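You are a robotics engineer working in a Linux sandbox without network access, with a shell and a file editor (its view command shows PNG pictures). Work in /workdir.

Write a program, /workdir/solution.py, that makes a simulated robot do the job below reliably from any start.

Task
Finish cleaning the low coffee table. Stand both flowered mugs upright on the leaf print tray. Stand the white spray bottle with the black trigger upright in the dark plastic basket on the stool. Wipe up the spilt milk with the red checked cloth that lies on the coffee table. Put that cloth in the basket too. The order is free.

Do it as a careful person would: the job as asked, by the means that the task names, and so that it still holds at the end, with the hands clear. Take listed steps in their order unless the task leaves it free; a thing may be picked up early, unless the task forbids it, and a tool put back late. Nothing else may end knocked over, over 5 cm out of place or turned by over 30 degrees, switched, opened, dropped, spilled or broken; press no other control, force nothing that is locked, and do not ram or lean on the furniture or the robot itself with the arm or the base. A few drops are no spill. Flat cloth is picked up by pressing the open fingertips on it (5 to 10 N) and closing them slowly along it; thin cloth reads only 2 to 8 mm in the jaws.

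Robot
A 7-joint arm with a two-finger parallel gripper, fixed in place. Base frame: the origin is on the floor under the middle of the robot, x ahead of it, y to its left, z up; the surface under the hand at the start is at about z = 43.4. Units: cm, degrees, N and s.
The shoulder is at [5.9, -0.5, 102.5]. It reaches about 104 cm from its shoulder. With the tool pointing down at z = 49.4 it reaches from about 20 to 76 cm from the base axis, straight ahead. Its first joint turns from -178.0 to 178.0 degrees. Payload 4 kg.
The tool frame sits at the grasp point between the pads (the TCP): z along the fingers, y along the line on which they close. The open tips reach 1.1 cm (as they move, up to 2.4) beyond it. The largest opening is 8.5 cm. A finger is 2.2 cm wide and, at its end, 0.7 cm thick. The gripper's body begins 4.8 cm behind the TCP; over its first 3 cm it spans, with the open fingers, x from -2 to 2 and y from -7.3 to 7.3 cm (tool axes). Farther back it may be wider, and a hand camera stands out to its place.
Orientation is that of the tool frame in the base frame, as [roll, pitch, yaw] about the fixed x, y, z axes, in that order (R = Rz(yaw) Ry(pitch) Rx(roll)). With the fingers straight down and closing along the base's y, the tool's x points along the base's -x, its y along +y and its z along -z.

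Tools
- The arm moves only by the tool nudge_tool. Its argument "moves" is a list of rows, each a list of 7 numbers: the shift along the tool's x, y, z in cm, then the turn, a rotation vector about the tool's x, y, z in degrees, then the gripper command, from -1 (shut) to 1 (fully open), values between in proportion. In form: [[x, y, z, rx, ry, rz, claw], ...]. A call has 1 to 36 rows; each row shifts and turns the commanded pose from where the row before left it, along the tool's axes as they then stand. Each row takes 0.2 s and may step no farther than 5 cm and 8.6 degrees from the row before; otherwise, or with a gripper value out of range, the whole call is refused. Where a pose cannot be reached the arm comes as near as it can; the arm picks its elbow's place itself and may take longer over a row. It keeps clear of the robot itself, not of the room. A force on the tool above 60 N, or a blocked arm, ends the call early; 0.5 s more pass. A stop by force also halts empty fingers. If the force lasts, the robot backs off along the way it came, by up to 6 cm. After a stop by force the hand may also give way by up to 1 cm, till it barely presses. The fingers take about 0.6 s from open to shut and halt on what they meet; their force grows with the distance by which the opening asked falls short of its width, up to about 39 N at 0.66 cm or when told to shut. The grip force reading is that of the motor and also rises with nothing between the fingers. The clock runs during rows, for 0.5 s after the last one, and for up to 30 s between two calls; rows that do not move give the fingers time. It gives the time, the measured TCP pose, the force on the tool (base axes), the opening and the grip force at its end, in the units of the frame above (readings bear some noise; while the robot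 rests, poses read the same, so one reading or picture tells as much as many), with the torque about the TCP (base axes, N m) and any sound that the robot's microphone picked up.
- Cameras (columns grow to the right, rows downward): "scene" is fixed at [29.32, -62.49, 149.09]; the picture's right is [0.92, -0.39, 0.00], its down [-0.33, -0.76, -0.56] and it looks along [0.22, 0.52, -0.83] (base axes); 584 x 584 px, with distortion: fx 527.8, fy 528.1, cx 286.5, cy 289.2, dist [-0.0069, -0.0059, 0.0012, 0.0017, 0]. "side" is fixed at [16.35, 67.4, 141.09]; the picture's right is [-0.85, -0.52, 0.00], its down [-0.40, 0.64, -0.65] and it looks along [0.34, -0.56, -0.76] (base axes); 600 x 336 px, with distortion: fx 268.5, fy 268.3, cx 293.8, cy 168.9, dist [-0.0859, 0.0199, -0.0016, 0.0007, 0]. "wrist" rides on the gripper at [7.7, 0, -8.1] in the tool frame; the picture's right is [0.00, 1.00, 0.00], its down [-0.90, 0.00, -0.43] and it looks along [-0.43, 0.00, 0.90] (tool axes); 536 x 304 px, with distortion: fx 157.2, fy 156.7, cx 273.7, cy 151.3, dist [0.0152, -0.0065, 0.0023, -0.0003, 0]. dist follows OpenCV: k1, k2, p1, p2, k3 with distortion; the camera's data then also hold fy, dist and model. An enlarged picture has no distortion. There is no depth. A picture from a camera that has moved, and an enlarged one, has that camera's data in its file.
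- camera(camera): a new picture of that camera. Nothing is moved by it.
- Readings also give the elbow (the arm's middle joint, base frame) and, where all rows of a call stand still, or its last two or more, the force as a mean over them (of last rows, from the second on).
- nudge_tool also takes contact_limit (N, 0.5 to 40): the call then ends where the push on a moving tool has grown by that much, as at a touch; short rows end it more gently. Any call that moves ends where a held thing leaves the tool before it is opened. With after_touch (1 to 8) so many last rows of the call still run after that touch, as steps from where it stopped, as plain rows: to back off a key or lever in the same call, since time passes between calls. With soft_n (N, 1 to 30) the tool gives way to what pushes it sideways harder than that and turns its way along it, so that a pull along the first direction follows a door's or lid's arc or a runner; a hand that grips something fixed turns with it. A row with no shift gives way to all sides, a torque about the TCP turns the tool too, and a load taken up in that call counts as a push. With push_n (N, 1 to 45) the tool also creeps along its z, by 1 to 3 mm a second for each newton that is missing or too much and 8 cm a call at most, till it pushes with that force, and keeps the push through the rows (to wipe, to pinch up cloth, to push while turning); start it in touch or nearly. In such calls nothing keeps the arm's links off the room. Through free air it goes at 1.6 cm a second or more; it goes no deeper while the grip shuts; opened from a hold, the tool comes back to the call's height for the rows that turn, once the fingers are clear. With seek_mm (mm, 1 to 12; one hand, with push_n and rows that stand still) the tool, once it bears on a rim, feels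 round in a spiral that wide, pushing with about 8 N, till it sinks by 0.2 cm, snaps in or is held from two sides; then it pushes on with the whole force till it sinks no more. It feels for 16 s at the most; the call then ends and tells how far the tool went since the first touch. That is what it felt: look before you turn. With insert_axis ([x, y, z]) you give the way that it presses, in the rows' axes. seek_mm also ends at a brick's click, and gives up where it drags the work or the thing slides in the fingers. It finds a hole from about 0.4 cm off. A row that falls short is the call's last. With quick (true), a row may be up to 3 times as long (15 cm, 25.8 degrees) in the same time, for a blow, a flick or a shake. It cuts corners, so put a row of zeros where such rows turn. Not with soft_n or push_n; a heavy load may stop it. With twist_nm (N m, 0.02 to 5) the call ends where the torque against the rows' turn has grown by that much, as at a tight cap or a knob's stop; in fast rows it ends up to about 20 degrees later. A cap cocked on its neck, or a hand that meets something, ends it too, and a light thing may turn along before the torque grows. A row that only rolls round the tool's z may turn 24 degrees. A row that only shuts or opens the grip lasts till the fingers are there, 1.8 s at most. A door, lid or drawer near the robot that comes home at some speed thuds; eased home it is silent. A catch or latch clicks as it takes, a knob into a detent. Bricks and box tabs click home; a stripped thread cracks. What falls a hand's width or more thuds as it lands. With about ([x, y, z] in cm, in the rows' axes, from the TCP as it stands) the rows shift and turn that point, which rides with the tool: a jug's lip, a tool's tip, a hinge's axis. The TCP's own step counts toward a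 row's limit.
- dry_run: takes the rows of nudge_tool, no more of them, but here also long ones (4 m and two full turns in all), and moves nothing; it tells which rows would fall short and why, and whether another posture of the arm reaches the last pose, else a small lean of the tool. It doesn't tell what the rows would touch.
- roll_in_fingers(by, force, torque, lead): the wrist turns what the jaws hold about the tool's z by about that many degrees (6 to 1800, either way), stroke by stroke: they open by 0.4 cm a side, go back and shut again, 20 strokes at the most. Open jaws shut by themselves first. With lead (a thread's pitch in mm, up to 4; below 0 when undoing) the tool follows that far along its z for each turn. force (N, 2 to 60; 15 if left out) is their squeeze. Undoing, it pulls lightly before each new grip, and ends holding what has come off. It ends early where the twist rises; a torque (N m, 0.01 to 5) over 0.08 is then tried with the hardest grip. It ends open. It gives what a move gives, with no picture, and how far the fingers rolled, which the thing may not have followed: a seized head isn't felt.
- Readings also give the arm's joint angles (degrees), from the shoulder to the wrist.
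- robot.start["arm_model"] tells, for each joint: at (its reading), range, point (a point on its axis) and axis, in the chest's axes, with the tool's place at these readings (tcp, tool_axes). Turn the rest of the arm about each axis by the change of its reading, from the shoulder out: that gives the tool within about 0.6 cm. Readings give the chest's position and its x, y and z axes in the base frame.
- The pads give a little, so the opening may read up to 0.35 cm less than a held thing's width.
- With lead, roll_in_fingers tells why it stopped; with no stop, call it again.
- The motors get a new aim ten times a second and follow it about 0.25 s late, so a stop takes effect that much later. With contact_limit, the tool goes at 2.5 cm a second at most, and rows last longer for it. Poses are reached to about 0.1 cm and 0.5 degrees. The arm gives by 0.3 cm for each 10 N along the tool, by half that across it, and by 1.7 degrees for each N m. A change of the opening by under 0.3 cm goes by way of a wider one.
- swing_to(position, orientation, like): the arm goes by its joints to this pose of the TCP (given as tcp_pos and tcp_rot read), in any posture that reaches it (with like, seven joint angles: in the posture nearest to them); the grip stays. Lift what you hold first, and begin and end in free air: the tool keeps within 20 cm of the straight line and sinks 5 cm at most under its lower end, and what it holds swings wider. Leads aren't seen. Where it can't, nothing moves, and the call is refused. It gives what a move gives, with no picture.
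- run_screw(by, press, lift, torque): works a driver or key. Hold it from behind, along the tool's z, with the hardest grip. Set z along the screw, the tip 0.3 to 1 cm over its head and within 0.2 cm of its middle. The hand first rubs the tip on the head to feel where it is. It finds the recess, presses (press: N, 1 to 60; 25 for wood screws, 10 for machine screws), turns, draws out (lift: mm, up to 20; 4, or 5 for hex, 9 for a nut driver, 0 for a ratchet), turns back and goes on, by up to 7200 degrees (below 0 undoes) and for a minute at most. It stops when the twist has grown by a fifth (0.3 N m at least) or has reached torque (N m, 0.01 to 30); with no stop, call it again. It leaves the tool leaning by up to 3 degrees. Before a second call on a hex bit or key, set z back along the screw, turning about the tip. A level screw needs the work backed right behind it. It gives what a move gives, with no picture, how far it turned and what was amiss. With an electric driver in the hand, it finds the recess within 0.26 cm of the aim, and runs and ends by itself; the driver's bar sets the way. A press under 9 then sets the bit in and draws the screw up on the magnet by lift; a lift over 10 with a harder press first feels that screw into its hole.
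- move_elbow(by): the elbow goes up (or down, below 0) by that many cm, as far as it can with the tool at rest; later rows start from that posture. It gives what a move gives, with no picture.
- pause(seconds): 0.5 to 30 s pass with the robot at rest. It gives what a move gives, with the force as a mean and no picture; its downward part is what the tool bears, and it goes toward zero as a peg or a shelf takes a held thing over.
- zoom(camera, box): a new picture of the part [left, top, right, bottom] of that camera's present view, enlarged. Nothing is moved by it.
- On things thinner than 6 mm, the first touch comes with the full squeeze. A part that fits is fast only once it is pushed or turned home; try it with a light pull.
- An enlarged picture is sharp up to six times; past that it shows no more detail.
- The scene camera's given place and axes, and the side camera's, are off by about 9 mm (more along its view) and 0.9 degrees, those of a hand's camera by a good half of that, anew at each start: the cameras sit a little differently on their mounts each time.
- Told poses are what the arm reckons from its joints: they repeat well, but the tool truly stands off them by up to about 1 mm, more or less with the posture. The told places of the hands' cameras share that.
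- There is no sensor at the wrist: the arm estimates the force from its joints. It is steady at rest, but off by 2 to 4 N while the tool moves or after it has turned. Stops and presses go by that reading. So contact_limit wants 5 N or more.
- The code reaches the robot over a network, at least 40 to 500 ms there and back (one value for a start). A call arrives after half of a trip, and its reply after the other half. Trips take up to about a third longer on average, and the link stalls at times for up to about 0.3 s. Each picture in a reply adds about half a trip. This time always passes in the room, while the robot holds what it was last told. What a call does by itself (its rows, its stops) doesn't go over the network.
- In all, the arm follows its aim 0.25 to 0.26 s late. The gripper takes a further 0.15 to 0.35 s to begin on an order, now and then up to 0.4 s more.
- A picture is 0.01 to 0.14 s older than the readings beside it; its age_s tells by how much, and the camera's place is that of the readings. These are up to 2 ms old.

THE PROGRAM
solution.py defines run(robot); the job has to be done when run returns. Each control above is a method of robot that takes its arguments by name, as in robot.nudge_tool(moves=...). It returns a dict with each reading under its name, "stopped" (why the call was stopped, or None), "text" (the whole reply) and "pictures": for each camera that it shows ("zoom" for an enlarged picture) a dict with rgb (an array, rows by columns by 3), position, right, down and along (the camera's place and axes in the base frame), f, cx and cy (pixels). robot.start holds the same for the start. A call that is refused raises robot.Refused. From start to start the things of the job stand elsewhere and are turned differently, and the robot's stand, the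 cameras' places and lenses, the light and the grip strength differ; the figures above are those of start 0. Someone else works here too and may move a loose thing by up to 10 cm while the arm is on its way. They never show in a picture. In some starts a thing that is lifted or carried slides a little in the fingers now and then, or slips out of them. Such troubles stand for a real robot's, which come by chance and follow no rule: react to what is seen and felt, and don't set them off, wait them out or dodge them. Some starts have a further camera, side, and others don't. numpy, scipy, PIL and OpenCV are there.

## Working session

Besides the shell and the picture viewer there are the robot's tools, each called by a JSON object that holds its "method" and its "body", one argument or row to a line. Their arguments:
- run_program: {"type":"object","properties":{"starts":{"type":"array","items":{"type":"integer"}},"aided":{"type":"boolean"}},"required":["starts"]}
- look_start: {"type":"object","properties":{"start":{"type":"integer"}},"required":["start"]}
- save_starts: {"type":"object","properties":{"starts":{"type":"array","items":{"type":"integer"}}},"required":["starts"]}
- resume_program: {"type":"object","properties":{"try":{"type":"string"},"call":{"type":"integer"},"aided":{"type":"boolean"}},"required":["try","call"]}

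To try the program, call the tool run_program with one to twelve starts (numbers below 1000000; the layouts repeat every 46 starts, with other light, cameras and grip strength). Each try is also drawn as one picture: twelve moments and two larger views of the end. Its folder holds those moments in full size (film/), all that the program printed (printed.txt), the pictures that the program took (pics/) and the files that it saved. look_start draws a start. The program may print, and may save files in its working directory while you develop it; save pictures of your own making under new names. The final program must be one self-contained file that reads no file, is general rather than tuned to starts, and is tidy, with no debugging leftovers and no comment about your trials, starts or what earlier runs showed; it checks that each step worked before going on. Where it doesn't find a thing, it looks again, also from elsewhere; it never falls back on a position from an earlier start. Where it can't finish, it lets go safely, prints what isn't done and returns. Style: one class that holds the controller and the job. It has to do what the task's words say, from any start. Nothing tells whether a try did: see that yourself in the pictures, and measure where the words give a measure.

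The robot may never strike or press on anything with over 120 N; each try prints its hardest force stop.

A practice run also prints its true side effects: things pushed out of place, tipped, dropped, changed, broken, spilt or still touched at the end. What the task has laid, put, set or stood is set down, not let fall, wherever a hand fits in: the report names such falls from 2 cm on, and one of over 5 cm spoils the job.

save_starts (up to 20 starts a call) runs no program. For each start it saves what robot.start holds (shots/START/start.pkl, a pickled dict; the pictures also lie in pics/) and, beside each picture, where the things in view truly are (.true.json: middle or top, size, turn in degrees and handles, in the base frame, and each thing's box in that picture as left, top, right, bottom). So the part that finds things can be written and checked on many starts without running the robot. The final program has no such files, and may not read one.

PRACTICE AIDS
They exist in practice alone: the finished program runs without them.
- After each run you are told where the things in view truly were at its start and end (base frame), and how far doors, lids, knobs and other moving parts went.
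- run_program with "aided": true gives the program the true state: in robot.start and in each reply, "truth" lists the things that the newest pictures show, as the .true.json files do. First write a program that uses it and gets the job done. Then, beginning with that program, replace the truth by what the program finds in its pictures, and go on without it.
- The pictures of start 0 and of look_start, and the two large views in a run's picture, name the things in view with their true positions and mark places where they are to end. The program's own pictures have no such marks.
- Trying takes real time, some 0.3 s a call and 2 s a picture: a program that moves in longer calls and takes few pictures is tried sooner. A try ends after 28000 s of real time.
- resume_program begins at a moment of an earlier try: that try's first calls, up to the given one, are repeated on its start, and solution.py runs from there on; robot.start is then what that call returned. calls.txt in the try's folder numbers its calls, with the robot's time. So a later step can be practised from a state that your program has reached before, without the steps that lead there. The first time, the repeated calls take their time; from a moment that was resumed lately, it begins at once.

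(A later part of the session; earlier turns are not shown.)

```bash
cd /workdir/dev; cat build.sh; wc -l src/*.py
```

```text
#!/bin/sh
# build.sh final | dev | expN
cd /workdir/dev/src
case $1 in
final) cat geom.py vision.py job.py > ../../solution.py;;
dev) cat geom.py vision.py job.py devlog.py devrun.py > ../../solution.py;;
*) cat geom.py vision.py job.py devlog.py devrun.py xb.py $1.py > ../../solution.py;;
esac
python3 -m py_compile ../../solution.py && wc -l ../../solution.py; rm -rf ../../__pycache__
   169 src/aided.py
    34 src/devlog.py
    64 src/devrun.py
    27 src/exp1.py
    25 src/exp10.py
    21 src/exp11.py
    17 src/exp12.py
    36 src/exp13.py
    43 src/exp14.py
    45 src/exp15.py
    50 src/exp16.py
    40 src/exp2.py
    28 src/exp3.py
    23 src/exp4.py
    17 src/exp5.py
    27 src/exp6.py
    17 src/exp7.py
    30 src/exp8.py
    17 src/exp9.py
    17 src/expbase.py
   248 src/geom.py
   717 src/job.py
   343 src/vision.py
    33 src/xb.py
  2088 total
```

```bash
cd /workdir/dev; cat src/geom.py
```

```text
"""Clear the coffee table: mugs onto the tray, spray bottle into the basket,
milk wiped up with the cloth, cloth into the basket.

Lengths are in cm and angles in degrees, in the robot's base frame.
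"""
import itertools
from contextlib import suppress
from types import SimpleNamespace

import cv2
import numpy as np
from scipy import ndimage
from scipy.optimize import least_squares
from scipy.spatial import KDTree
from scipy.spatial.transform import Rotation

# The things.
TABLE_Z = 43.4
FLOOR_COLOUR = np.array([162.0, 156.0, 131.0])
MUG_RADIUS, MUG_HEIGHT, HANDLE_REACH = 3.78, 8.5, 7.55
BOTTLE_RADIUS, BOTTLE_HEIGHT, HEAD_WIDTH = 4.4, 21.6, 1.9
TRAY_RIM_Z, TRAY_FLOOR_Z, TRAY_FLOOR = 45.0, 43.7, (13.5, 6.8)
BASKET_RIM_Z, BASKET_FLOOR_Z, BASKET_FLOOR, BASKET_LIP = 56.5, 45.3, (10.7, 7.3), 0.75

# Outlines from above. box: half length, half width and corner radius; rise: height over the
# thing's foot; contrast: paler (1) or darker (-1) than what is round it; step: grid of the
# search; filled: share of the inside that is white (if paler) or black (if darker).
SHAPES = {
    "tray": SimpleNamespace(box=(17.5, 10.0, 5.5), rise=1.6, contrast=1, step=0.7, filled=0.2),
    "basket": SimpleNamespace(box=(13.0, 9.6, 3.2), rise=11.2, contrast=-1, step=0.7, filled=0.6),
    "mug": SimpleNamespace(box=(MUG_RADIUS,) * 3, rise=MUG_HEIGHT, contrast=1, step=0.25),
    "bottle": SimpleNamespace(box=(3.9,) * 3, rise=10.0, contrast=1, step=0.4),
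    "stand": SimpleNamespace(box=(12.5, 17.5, 0.5), rise=74.5),
}

# Grasps. rise: height over the thing's foot; width: what the fingers then read; opening: how wide
# they come and go; and the turns of the thing against the hand's heading, the leans and the tilts that serve.
GRIPS = {
    "mug": SimpleNamespace(rise=5.7, width=7.3, opening=8.5, turns=(-50, -30, -15, 0, 15, 30, 50),
                           leans=range(0, 46, 5), tilts=(0,)),
    "bottle": SimpleNamespace(rise=20.4, width=2.1, opening=6.0, turns=(-40, -28, -15, 0, 15, 28, 40),
                              leans=range(0, 51, 10), tilts=range(-15, 16, 3)),
    "cloth": SimpleNamespace(rise=2.5, width=0.1, opening=3.0),
}
# Grasps on things that lie. height: of the hand over the ground; over_top: how far it may lean over
# the thing's top; leans: the least and the greatest lean at which it can stand the thing on the table.
FALLEN_GRIPS = {
    "mug": SimpleNamespace(rise=5.7, width=7.3, opening=8.5, height=3.9, over_top=range(-20, 46, 5), leans=(-46, 68)),
    "bottle": SimpleNamespace(rise=16.2, width=3.3, opening=6.0, height=3.9, over_top=range(-20, 26, 5), leans=(-85, 98)),
}
# Radius of the view that a held thing hides, and the height of its top over the fingers.
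BULK = {"mug": (4.2, 3.0), "bottle": (4.8, -8.0), "cloth": (6.0, -3.0)}
TRAIL_Z = 114.0
TUMBLE_WRIST_Z = 116.0
MOST_TUMBLES = 3

# The arm and the hand.
SHOULDER = np.array([6.0, 0.0, 102.5])
HAND_LENGTH = 31.0
WRIST_NEAR, WRIST_FAR = 26.0, 72.6
HAND_CAMERA = np.array([7.7, 0.0, -8.1])
FULL_OPENING = 8.5
STAND = SimpleNamespace(kind="stand", xy=np.array([4.2, 5.2]), yaw=0.0, z=0.0)
UP = np.array([0.0, 0.0, 1.0])


# ---------------------------------------------------------------- geometry

def changed(record, **fields):
    return SimpleNamespace(**{**vars(record), **fields})


def wrap(angle):
    return (angle + 180.0) % 360.0 - 180.0


def unit(angle):
    """Level unit vector(s) of a direction."""
    angle = np.radians(angle)
    return np.stack([np.cos(angle), np.sin(angle)], -1)


def bearing(vector):
    return float(np.degrees(np.arctan2(vector[1], vector[0])))


def norm(vectors):
    return np.linalg.norm(vectors, axis=-1)


def turned(points, angle):
    """Level points turned about the origin."""
    cos, sin = unit(angle)
    return np.asarray(points, float) @ np.array([[cos, sin], [-sin, cos]])


def at_height(points, z):
    points = np.asarray(points, float)[..., :2]
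    return np.concatenate([points, np.broadcast_to(z, points.shape[:-1])[..., None]], -1)


def inset(points, thing, half):
    """How far points lie inside a rectangle of these half sizes round a thing."""
    return (np.asarray(half[:2]) - abs(turned(np.asarray(points)[..., :2] - thing.xy, -thing.yaw))).min(-1)


def polar(point):
    """Distance and bearing of a point as seen from the shoulder."""
    offset = np.asarray(point)[:2] - SHOULDER[:2]
    return float(norm(offset)), bearing(offset)


def from_polar(distance, angle):
    return SHOULDER[:2] + distance * unit(angle)


def pose(point, heading, lean=0.0, tilt=0.0):
    """A hand pose. The camera side faces `heading`; from straight down, the
    fingers swing that way by `lean` and sideways by `tilt`."""
    return np.array([*point, heading, lean, tilt], float)


def axes(hand):
    """Rotation matrix of a hand pose."""
    heading, lean, tilt = hand[3:]
    return Rotation.from_euler("ZXY", [heading, 180.0 + tilt, lean], degrees=True).as_matrix()


def pose_of(point, matrix):
    heading, tilt, lean = Rotation.from_matrix(matrix * [1, -1, -1]).as_euler("ZXY", degrees=True)
    return pose(point, heading, -lean, tilt)


def raised(hand, z):
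    return np.r_[hand[:2], z, hand[3:]]


def wrist_of(hand):
    return hand[:3] - HAND_LENGTH * axes(hand)[:, 2]


def twist(hand):
    """Heading of the hand against the direction in which the arm stretches."""
    return wrap(hand[3] - polar(hand)[1])


def strain(hand):
    """How awkward a pose is for the arm; infinite when out of reach."""
    wrist = wrist_of(hand)
    stretch = norm(wrist - SHOULDER)
    if not WRIST_NEAR < stretch < WRIST_FAR or polar(wrist)[0] < 22 or abs(twist(hand)) > 125:
        return np.inf
    return (twist(hand) / 70) ** 2 + 0.4 * max(0.0, stretch - 70) + 0.4 * max(0.0, 30 - stretch)


def within_reach(hand):
    """The pose, shifted along the arm if the wrist could not get there."""
    hand = hand.copy()
    offset = wrist_of(hand) - SHOULDER
    stretch = np.clip(norm(offset), WRIST_NEAR, WRIST_FAR)
    level = np.sqrt(max(stretch ** 2 - offset[2] ** 2, 1.0))
    hand[:2] += offset[:2] * (level / norm(offset[:2]) - 1)
    return hand


def arc(start, end):
    """Poses along a way that bends round the robot."""
    first, last = (np.array([*polar(h), h[2], twist(h), h[4], h[5]]) for h in (start, end))
    steps = np.linspace(first, last, 25)[1:-1]
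    wide = np.minimum(*(end[0] + 0.5 * abs(steps[:, 1] - end[1]) for end in (first, last)))
    steps[:, 0] = np.maximum(steps[:, 0], np.minimum(wide, 38.0))
    way = [within_reach(pose([*from_polar(distance, angle), z], angle + turn, lean, tilt))
           for distance, angle, z, turn, lean, tilt in steps]
    return [start, *way, end]


def timed(way, speed):
    """A way as poses 0.2 s apart; a fast one starts and ends softly."""
    way = np.array(way)
    way[:, 3] = np.unwrap(way[:, 3], period=360)
    legs = np.diff(way, axis=0)
    run = np.r_[0, np.cumsum(np.maximum(norm(legs[:, :3]) / speed, norm(legs[:, 3:]) / 36) / 0.2 + 1e-9)]
    steps = np.convolve(np.ones(int(np.ceil(run[-1]))), np.ones(1 if speed < 5 else 3))
    marks = np.r_[0, np.cumsum(steps)] / steps.sum() * run[-1]
    return np.stack([np.interp(marks, run, column) for column in way.T], -1)


def hand_balls(opening):
    """Balls (x, y, z, radius) in the tool frame that cover the hand."""
    side = [(0, opening / 2 + 0.3, 0.5, 1.1), (0, opening / 2 + 0.6, -1.5, 1.3),
            (0, opening / 2 + 1.3, -3.5, 1.6), (0, 3.2 + opening / 4, -6.6, 2.1),
            (0, 4.0, -9.0, 2.4), (5.5, 2.8, -16.0, 2.6)]
    middle = [(0, 0, -9.5, 4.0), (0, 0, -14, 4.6), (0, 0, -20, 4.8), (0, 0, -26, 4.8), (0, 0, -32, 5.5),
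              (8.3, 0, -9.3, 3.2), (-5.5, 0, -13.0, 3.0)]
    return np.array(side + [(x, -y, z, r) for x, y, z, r in side] + middle)


def posts(thing):
    """Upright cylinders (x, y, radius, top) that cover a thing."""
    if thing.kind in ("tray", "basket", "stand"):
        shape = SHAPES[thing.kind]
        points, normals = rounded_box(*shape.box, 1.5)
        return [(*point, 0.6, thing.z + shape.rise) for point in thing.xy + turned(points - 0.4 * normals, thing.yaw)]
    parts = {"mug": [(0, MUG_RADIUS, MUG_HEIGHT), (4.8, 0.9, 7.8), (6.7, 0.9, 7.6)],
             "bottle": [(0, BOTTLE_RADIUS, 12.5), (-2.2, 1.4, BOTTLE_HEIGHT), (0, 1.7, BOTTLE_HEIGHT),
                        (2.8, 1.3, BOTTLE_HEIGHT), (5.2, 1.3, BOTTLE_HEIGHT)]}[thing.kind]
    return [(*(thing.xy + out * unit(thing.yaw)), radius, thing.z + top) for out, radius, top in parts]


def clearance(hand, opening, obstacles):
    """Smallest gap between the hand and a list of posts."""
    if not len(obstacles):
        return np.inf
    balls, obstacles = hand_balls(opening), np.asarray(obstacles)
    centres = hand[:3] + balls[:, :3] @ axes(hand).T
    beside = norm(centres[:, None, :2] - obstacles[:, :2]) - obstacles[:, 2]
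    above = centres[:, None, 2] - obstacles[:, 3]
    return float((np.hypot(beside.clip(0), above.clip(0)) - balls[:, 3:]).min())


def over_stand(hand):
    """Cost of a pose that is close over the robot's own stand."""
    return 3.0 * max(0.0, 9.0 + inset(hand, STAND, SHAPES["stand"].box))


def held_turn(thing, grasp):
    """Direction of a thing against the hand that holds it; the pads turn the bottle's head square."""
    turn = wrap(thing.yaw - grasp[3])
    return 180.0 * round(turn / 180) if thing.kind == "bottle" else turn


def crowding(gap):
    """Cost of passing something with this gap."""
    return 2.0 * max(0.0, 2.0 - gap) ** 2 + (30.0 if gap < 0.3 else 0.0)


def rounded_box(half_length, half_width, corner, spacing):
    """Evenly spaced points and outward normals round a rounded rectangle."""
    angles = np.concatenate([np.linspace(q, q + 90, 16) for q in (0, 90, 180, 270)])
    signs = np.repeat([(1, 1), (-1, 1), (-1, -1), (1, -1)], 16, 0)
    normals = unit(angles)
    ring = np.hstack([signs * (half_length - corner, half_width - corner) + corner * normals, normals])
    ring = np.vstack([ring, ring[:1]])
    run = np.r_[0, np.cumsum(norm(np.diff(ring[:, :2], axis=0)))]
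    marks = np.linspace(0, run[-1], int(run[-1] / spacing), endpoint=False)
    ring = np.stack([np.interp(marks, run, column) for column in ring.T], -1)
    return ring[:, :2], ring[:, 2:]
```

```bash
cd /workdir/dev; sed -n 1,420p src/job.py
```

```text
# ---------------------------------------------------------------- the robot at work

class TableCleaner:
    """Moves the arm, looks through the hand's camera and does the job.

    A step that doesn't work raises RuntimeError; `attempt` then frees the hand and tries again.
    """

    def __init__(self, robot):
        self.robot = robot
        self.reading = robot.start
        self.aim = self.measured()
        self.opening = FULL_OPENING
        self.load = None
        self.gains, self.camera_shift = np.ones(3, np.float32), np.zeros(3)
        view = self.look()
        self.camera = changed(view, eye=(view.eye - self.aim[:3]) @ axes(self.aim), axes=axes(self.aim).T @ view.axes)
        self.table = self.tray = self.basket = self.bottle = self.cloth = self.spill = None
        self.mugs = []
        self.tie = None  # the side of the bottle, counted from its nozzle, on which the cloth is caught
        self.tumbles = -1
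        self.wiped = False

    # -- moving

    def measured(self):
        matrix = Rotation.from_euler("xyz", self.reading["tcp_rot"], degrees=True).as_matrix()
        return pose_of(self.reading["tcp_pos"], matrix)

    def rows(self, way):
        """The rows that lead from each pose to the next."""
        claw = 2 * self.opening / FULL_OPENING - 1
        return [np.r_[(end[:3] - start[:3]) @ axes(start),
                      Rotation.from_matrix(axes(start).T @ axes(end)).as_rotvec(degrees=True), claw].round(5).tolist()
                for start, end in zip(way, way[1:])]

    def send(self, rows, **options):
        """Run rows until they end or are stopped."""
        for first in range(0, len(rows), 36):
            self.reading = self.robot.nudge_tool(moves=rows[first:first + 36], **options)
            if self.load and ("left the tool" in self.reading["text"]
                              or self.reading["gripper_width"] < self.load.grip.width / 2):
                self.aim, thing = self.measured(), self.load.thing
                self.unload()
                raise RuntimeError(f"the {thing.kind} slipped out of the fingers")
            if self.reading["stopped"]:
                break

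    def follow(self, way, speed, **options):
        """Move through poses at a speed in cm/s; tell whether the hand got to the last."""
        way = timed([self.aim, *way], speed)
        self.send(self.rows(way), **options)
        miss = self.measured() - way[-1]
        miss[3:] = wrap(miss[3:])
        arrived = not self.reading["stopped"] and norm(miss[:3]) < 1.5 and norm(miss[3:]) < 4
        self.aim = way[-1] + miss * (0.25 if arrived and "push_n" not in options else 1.0)
        return arrived

    def go(self, way, speed=12.0):
        if not self.follow(way, speed):
            raise RuntimeError("the hand was held up on its way")

    def feel_way(self, goal):
        """Move slowly to a pose, stopping at a touch; tell whether the way was free."""
        return any(self.follow([goal], 2.5, contact_limit=12) for _ in range(2))

    def touch_down(self, z):
        """Lower the hand till it or its load bears on something, which is expected at height z."""
        goal = raised(self.aim, z - 1.5)
        if self.aim[2] > z + 3.6 and not self.feel_way(raised(goal, z + 3.5)):
            raise RuntimeError("something is in the way under the hand")
        for limit in (7, 9, 9, 9, 11):
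            before = self.aim[2]
            if self.follow([goal], 1.3, contact_limit=limit):
                break
            if self.aim[2] < z + 0.4 or (limit > 7 and before - self.aim[2] < 0.3):
                return
        raise RuntimeError("nothing is felt under the hand")

    def can_follow(self, way):
        way = timed([self.aim, *way], 25.0)
        way = way[np.unique(np.linspace(0, len(way) - 1, 36).round().astype(int))]
        return "fall short" not in self.robot.dry_run(moves=self.rows(way))["text"]

    def standing(self):
        """The known things that stand in the hand's way."""
        things = [*self.mugs, self.bottle, self.tray, self.basket]
        return [thing for thing in things if thing and not (self.load and thing is self.load.thing)]

    def obstacles(self, but=None):
        return np.array([post for thing in [STAND, *self.standing()] if thing is not but for post in posts(thing)])

    def clear_height(self, track):
        """The height at which the hand and its load pass over all that stands near a track."""
        tops = [top for thing in self.standing() for x, y, radius, top in posts(thing)
                if norm(np.asarray(track)[:, :2] - (x, y)).min() < radius + 16]
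        return max([TRAY_RIM_Z, *tops]) + 4.0 + (self.load.hang if self.load else 2.0)

    def way_to(self, goal):
        z = self.clear_height(arc(self.aim, goal))
        return [*arc(*(within_reach(raised(end, max(z, end[2]))) for end in (self.aim, goal))), goal]

    def travel(self, goal):
        *over, goal = self.way_to(goal)
        speed = 15.0 if self.load else 24.0
        if over[-1][2] < goal[2] + 1:
            self.go([*over, goal], speed)
        else:
            self.go(over, speed)
            self.go([goal])

    def best_of(self, options, way):
        """Of (cost, pose) pairs, the cheapest pose whose way the arm can follow."""
        joints = self.reading["joint angles"]
        if not self.load and (abs(joints[2]) > 60 or abs(joints[4]) > 90):
            self.swing_out()
        tried = []
        for cost, hand in sorted(options, key=lambda option: option[0]):
            if cost == np.inf or len(tried) == 25:
                break
            if all(norm(wrap(hand - other)) > 9 for other in tried):
                if self.can_follow(way(hand)):
                    return hand
                tried.append(hand)
        raise RuntimeError("the arm can't get there")

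    def swing_out(self):
        """Take up the posture with the elbow up and the camera on the far side of the hand."""
        if self.aim[2] < 79:
            self.follow([within_reach(raised(self.aim, 80))], 15.0)
        angle = polar(self.aim)[1]
        hand = pose([*from_polar(55, angle), 92], angle, 15)
        self.reading = self.robot.swing_to(
            position=hand[:3].tolist(), like=[angle, 29, 0, 94, 0, 42, 0],
            orientation=Rotation.from_matrix(axes(hand)).as_euler("xyz", degrees=True).tolist())
        self.aim = self.measured() if self.reading["stopped"] else hand

    def grip(self, opening, steps=1, **options):
        """Bring the fingers to an opening; gives the width at which they halt."""
        rows = []
        for self.opening in [*np.linspace(self.opening, opening, steps + 1)[1:], opening, opening]:
            rows += self.rows([self.aim, self.aim])
        self.send(rows, **options)
        return self.reading["gripper_width"]

    def unload(self):
        """Note that the load is now where the hand is."""
        thing = self.load.thing
        thing.xy, thing.z = self.aim[:2].copy(), self.ground(self.aim)
        thing.yaw = self.aim[3] + held_turn(thing, self.load.grasp)
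        self.load = None

    def release(self):
        """Open the fingers and take the hand back and up."""
        opening = self.load.grip.opening
        self.unload()
        self.opening = max(self.reading["gripper_width"] - 0.7, 0.0)
        self.grip(opening, 4)
        back = self.aim - np.r_[axes(self.aim)[:, 2], 0, 0, 0] * (7.0 if abs(self.aim[4]) > 55 else 0.0)
        self.go([within_reach(back), within_reach(raised(back, self.aim[2] + 8))], 8.0)

    # -- looking

    def look(self, centre=None, radius=None):
        """A view from the hand, enlarged round a point if one is given."""
        hand, box = self.measured(), None
        if centre is not None:
            ring = at_height(centre[:2] + radius * unit(np.arange(0, 360, 30)), centre[2])
            pixels = project(self.camera, (ring - hand[:3]) @ axes(hand)).clip(0, self.camera.free.shape[::-1])
            if 40 < np.ptp(pixels, axis=0).min() < 240:
                box = [*map(int, pixels.min(0)), *map(int, pixels.max(0))]
        reply = self.robot.zoom(camera="wrist", box=box) if box else self.robot.camera(camera="wrist")
        view = view_of(reply["pictures"]["zoom" if box else "wrist"], hand, self.reading["gripper_width"])
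        view.colours *= self.gains
        view.eye += view.axes @ self.camera_shift
        if self.load:
            radius, top = BULK[self.load.thing.kind]
            ring = hand[:2] + radius * unit(np.arange(0, 360, 20))
            hide(view, np.vstack([at_height(ring, hand[2] - self.load.hang), at_height(ring, hand[2] + top)]))
        return view

    def look_at(self, thing, margin):
        shape = SHAPES[thing.kind]
        return self.look(at_height(thing.xy, thing.z + shape.rise), shape.box[0] + margin)

    def hover(self, point, z):
        """Bring the camera to height z over a point, or short of it to look past a load."""
        distance, angle = polar(point)
        options = []
        for heading in angle + np.arange(-100, 101, 20):
            for lean in [self.load.grasp[4]] if self.load else range(0, 41, 8):
                short = 34 * np.tan(np.radians(0.75 * lean + 4)) if self.load else 0.0
                for out in (0, 3, 6, 10, 15, -3, -6, -10, -15, -22, -30):
                    hand = pose([*(from_polar(distance + out, angle) - short * unit(heading)), z], heading, lean)
                    hand[:3] -= axes(hand) @ self.camera.eye
                    cost = abs(out) + 0.15 * abs(lean - 12) + 0.05 * abs(heading - angle)
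                    options.append((cost + strain(hand) + over_stand(hand), hand))
        self.go_over(options)

    def go_over(self, options):
        """Go to the best of (cost, pose) pairs, or as much higher as the things round it call for."""
        self.go(self.way_to(self.best_of(options, lambda hand: self.way_to(hand)[:-1]))[:-1],
                15.0 if self.load else 24.0)

    def sweep(self, distance=55.0, turn=0.0):
        """Views of everything within reach, from stops along an arc."""
        self.swing_out()
        views = []
        for angle in np.linspace(-81, 81, 7) * (1 if self.aim[1] < 0 else -1):
            self.travel(pose([*from_polar(distance, angle), 92], angle + turn, 15))
            views.append(self.look())
        return views

    def guesses(self, views, kind):
        """Where views of the whole place suggest things of a kind, the likeliest first."""
        if kind == "basket":
            found = candidates(views, kind, BASKET_FLOOR_Z, np.array([30.0, 0.0]), 90, 6)
            return [thing for thing in found if polar(thing.xy)[0] > 30 and thing.score > 0.25]
        found = candidates(views, kind, TABLE_Z, self.table.xy, 65, 6)
        return [thing for thing in found if inset(thing.xy, self.table, self.table.half) > 0 and thing.score > 0.25]

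    def recognise(self, thing, view):
        """Bring what is known of a thing up to date from a view; tell whether the view shows it."""
        found = sightings([view], thing, 14.0)
        if thing.kind == "mug":
            others = [other for other in self.mugs if other is not thing]
            found = [mug for mug in found if all(norm(mug.xy - other.xy) > 4 for other in others)]
            found.sort(key=lambda mug: norm(mug.xy - thing.xy))
        if found and (not self.load or has_moved(found[0], thing)):
            vars(thing).update(vars(found[0]))
        return bool(found)

    def inspect(self, thing, aside=(0.0, 0.0)):
        """Look at a thing from above; tell whether it is there."""
        for _ in range(3):
            over = thing.xy + aside
            if thing.kind in GRIPS:
                thing.z = self.ground(thing.xy)
            self.hover(over, 82.0 if thing.kind == "mug" else 90.0)
            if not self.recognise(thing, self.look_at(thing, 10)):
                return False
            if norm(thing.xy - over) < 4:
                break
            aside = (0.0, 0.0)
        return True

    def locate(self, thing):
        """Find a thing again: where it was, from the sides, and at last anywhere."""
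        if any(self.inspect(thing, aside) for aside in ((0, 0), (0, 9), (0, -9))):
            return
        known = thing.xy
        for guess in [] if self.load else self.guesses(self.sweep(), thing.kind)[:3]:
            thing.xy, thing.yaw = guess.xy, guess.yaw
            if self.inspect(thing):
                return
        thing.xy = known
        raise RuntimeError(f"no upright {thing.kind} is in sight")

    def glance(self, thing):
        """The thing as it shows from where the hand is; None unless it is seen to be in its known place."""
        seen = fitted(thing, [self.look_at(thing, 4)])
        return seen if seen.weaker_support > 0.4 and not has_moved(seen, thing) else None

    def calibrate(self, mug):
        """Measure where the camera sits by looking at a mug with the hand turned three ways."""
        views = []
        for turn in (-80, 0, 80):
            distance, angle = polar(mug.xy)
            hand = pose([*from_polar(np.clip(distance, 42, 68), angle), 82], angle + turn, 10)
            hand[:3] -= axes(hand) @ self.camera.eye
            self.follow(self.way_to(hand), 24.0)
            views.append(self.look_at(mug, 6))
        shift = camera_shift(views, mug)
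        if shift is not None:
            self.camera_shift += shift
        return shift is not None

    def survey(self):
        """Find the table and all the things, looking again from elsewhere while one is missing."""
        for distance, turn in ((55, 0), (62, 45), (46, -45)):
            views = self.sweep(distance, turn)
            gains = colour_gains(views)
            self.gains, views = self.gains * gains, [changed(view, colours=view.colours * gains) for view in views]
            self.table = self.table or find_table(views)
            if not self.table:
                continue
            mugs = self.guesses(views, "mug")
            if not self.camera_shift.any():
                any(self.calibrate(mug) for mug in 2 * sorted(mugs[:2], key=lambda mug: abs(polar(mug.xy)[0] - 55)))
            for mug in mugs:
                if len(self.mugs) < 2 and self.inspect(mug):
                    self.mugs.append(mug)
            for kind in ("tray", "bottle", "basket"):
                if not getattr(self, kind):
                    setattr(self, kind, next(filter(self.inspect, self.guesses(views, kind)[:3]), None))
            self.cloth = self.cloth or find_cloth(views, self.table.xy, 65)
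            self.spill = self.spill or find_spill(views, self.table, self.standing())
            if len(self.standing()) == 5 and self.cloth and self.spill:
                self.locate_cloth()
                if self.touches_cloth(self.bottle):
                    self.tie = bearing(self.cloth.xy - self.bottle.xy) - self.bottle.yaw
                return
        raise RuntimeError("not all the things of the job are in sight")

    def locate_cloth(self):
        """Find the cloth on the table again: where it was, else anywhere."""
        self.hover(self.cloth.xy, 90.0)
        found = find_cloth([self.look(at_height(self.cloth.xy, TABLE_Z), 27)], self.cloth.xy, 30)
        found = found or find_cloth(self.sweep(), self.table.xy, 80)
        if not found or inset(found.xy, self.table, self.table.half) < 0:
            raise RuntimeError("the cloth isn't on the table")
        vars(self.cloth).update(vars(found))

    def milk_left(self):
        """The milk that lies round the place of the spill, seen from two sides."""
        views = []
        centre, angle = self.spill.xy, polar(self.spill.xy)[1]
        for side in (-1, 1):
            options = []
            for turn, lean in itertools.product(range(20, 121, 10), (20, 28, 36)):
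                hand = pose([*(centre - 19 * unit(angle + side * turn)), 76], angle + side * turn, lean)
                options.append((strain(hand) + over_stand(hand) + 0.02 * abs(turn - 40) + 0.05 * abs(lean - 28), hand))
            self.go_over(options)
            views.append(self.look(at_height(centre, TABLE_Z), 15))
        return find_milk(views, centre, 15, self.table, self.standing())

    # -- judging

    def ground(self, point):
        """Height of what a thing at this point stands on."""
        for holder, z in ((self.basket, BASKET_FLOOR_Z), (self.tray, TRAY_FLOOR_Z)):
            if holder and inset(point, holder, SHAPES[holder.kind].box) > 0:
                return z
        return TABLE_Z

    def home(self, thing):
        return self.tray if thing.kind == "mug" else self.basket

    def is_home(self, thing):
        return inset(thing.xy, self.home(thing), TRAY_FLOOR if thing.kind == "mug" else BASKET_FLOOR) > 3.4

    def touches_cloth(self, thing, gap=0.8):
        parts = posts(thing)[:1] if thing.kind == "bottle" else posts(thing)
        return any(norm(self.cloth.points - (x, y)).min() < radius + gap for x, y, radius, _ in parts)

    def free_spot(self, near, room, reach=(42, 62), taken=()):
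        """A point of the table with room round it, at a distance within `reach`, and as near as may be."""
        points = cells_round(self.table.xy, 60, 2).reshape(-1, 2)
        taken = KDTree(np.vstack([self.obstacles()[:, :2], self.tray.xy, self.spill.points, *taken]))
        gap = np.minimum(inset(points, self.table, self.table.half), taken.query(points)[0])
        distance = norm(points - SHOULDER[:2])
        return points[((room - gap).clip(0) + abs(distance - distance.clip(*reach)) + 0.1 * norm(points - near)).argmin()]

    def cloth_on_table(self):
        return [self.cloth.points] if self.ground(self.cloth.xy) == TABLE_Z else []

    def cloth_is_stowed(self):
        """Look whether the cloth lies in the basket, with none of it over the rim."""
        self.locate(self.basket)
        cloth = find_cloth([self.look_at(self.basket, 6)], self.basket.xy, 20, BASKET_RIM_Z, 10.0)
        return bool(cloth) and inset(cloth.points, self.basket, SHAPES["basket"].box).min() > 0.3

    # -- mugs and bottle

    def trail_of(self, thing):
        return self.tie if thing is self.bottle else None

    def carrying_height(self, thing):
        """Height of the hand from which it lowers a thing into its place."""
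        if self.trail_of(thing) is not None:
            return TRAIL_Z
        return (TRAY_FLOOR_Z + MUG_HEIGHT if thing.kind == "mug" else BASKET_RIM_Z) + GRIPS[thing.kind].rise + 4

    def places(self, thing, grasp):
        """(cost, pose) pairs for setting a thing down at home, with its handle or nozzle out of the way."""
        home, mug, trail = self.home(thing), thing.kind == "mug", self.trail_of(thing)
        obstacles, options = self.obstacles(but=thing), []
        for side in (home.yaw, home.yaw + 180):
            point = at_height(home.xy + (6.3 if mug else 5.0) * unit(side), self.ground(home.xy) + GRIPS[thing.kind].rise)
            if mug and any(norm(other.xy - point[:2]) < 9 for other in self.mugs if other is not thing):
                continue
            for heading in polar(point)[1] + np.arange(-120, 121, 10):
                hand = pose(point, heading, grasp[4])
                cost = strain(hand) + strain(raised(hand, self.carrying_height(thing)))
                if cost < np.inf:
                    facing = heading + held_turn(thing, grasp) - side
                    cost += 6 * max(0.0, -unit(facing)[0]) if trail is None else 20 * (1 + unit(facing + trail)[0])
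                    options.append((cost + crowding(clearance(hand, GRIPS[thing.kind].opening, obstacles)), hand))
        return options

    def grasps(self, thing):
        """(cost, pose) pairs for taking a mug round its wall or the bottle by its head."""
        grip, obstacles, options = GRIPS[thing.kind], self.obstacles(but=thing), []
        for lean, side in itertools.product(grip.leans, (0, 180)):
            found = []
            for turn, tilt in itertools.product(grip.turns, grip.tilts):
                hand = pose(at_height(thing.xy, thing.z + grip.rise), thing.yaw + side - turn, lean, tilt)
                cost = strain(hand) + 0.08 * lean + 0.5 * abs(tilt) + 4 * unit(turn)[1] ** 2
                if cost < np.inf:
                    gap = min(clearance(raised(hand, hand[2] + up), grip.opening, obstacles) for up in (0, 4, 8))
                    found.append((cost + crowding(gap), hand))
            for cost, hand in sorted(found, key=lambda option: option[0])[:3]:
                options.append((cost + min([np.inf, *(place[0] for place in self.places(thing, hand))]), hand))
        return options

    def rated(self, hand, opening, but=None):
        """Cost of a pose, for the arm and for the things round the hand."""
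        cost = strain(hand)
        return cost + crowding(clearance(hand, opening, self.obstacles(but))) if cost < np.inf else cost

    def approach(self, options, grip):
        """Bring the open hand over the best of (cost, pose) pairs, and give that pose."""
        self.opening = grip.opening
        grasp = self.best_of(options, lambda hand: [*self.way_to(raised(hand, hand[2] + 7)), hand])
        self.travel(raised(grasp, grasp[2] + 7))
        return grasp

    def take_hold(self, thing, grip, grasp):
```

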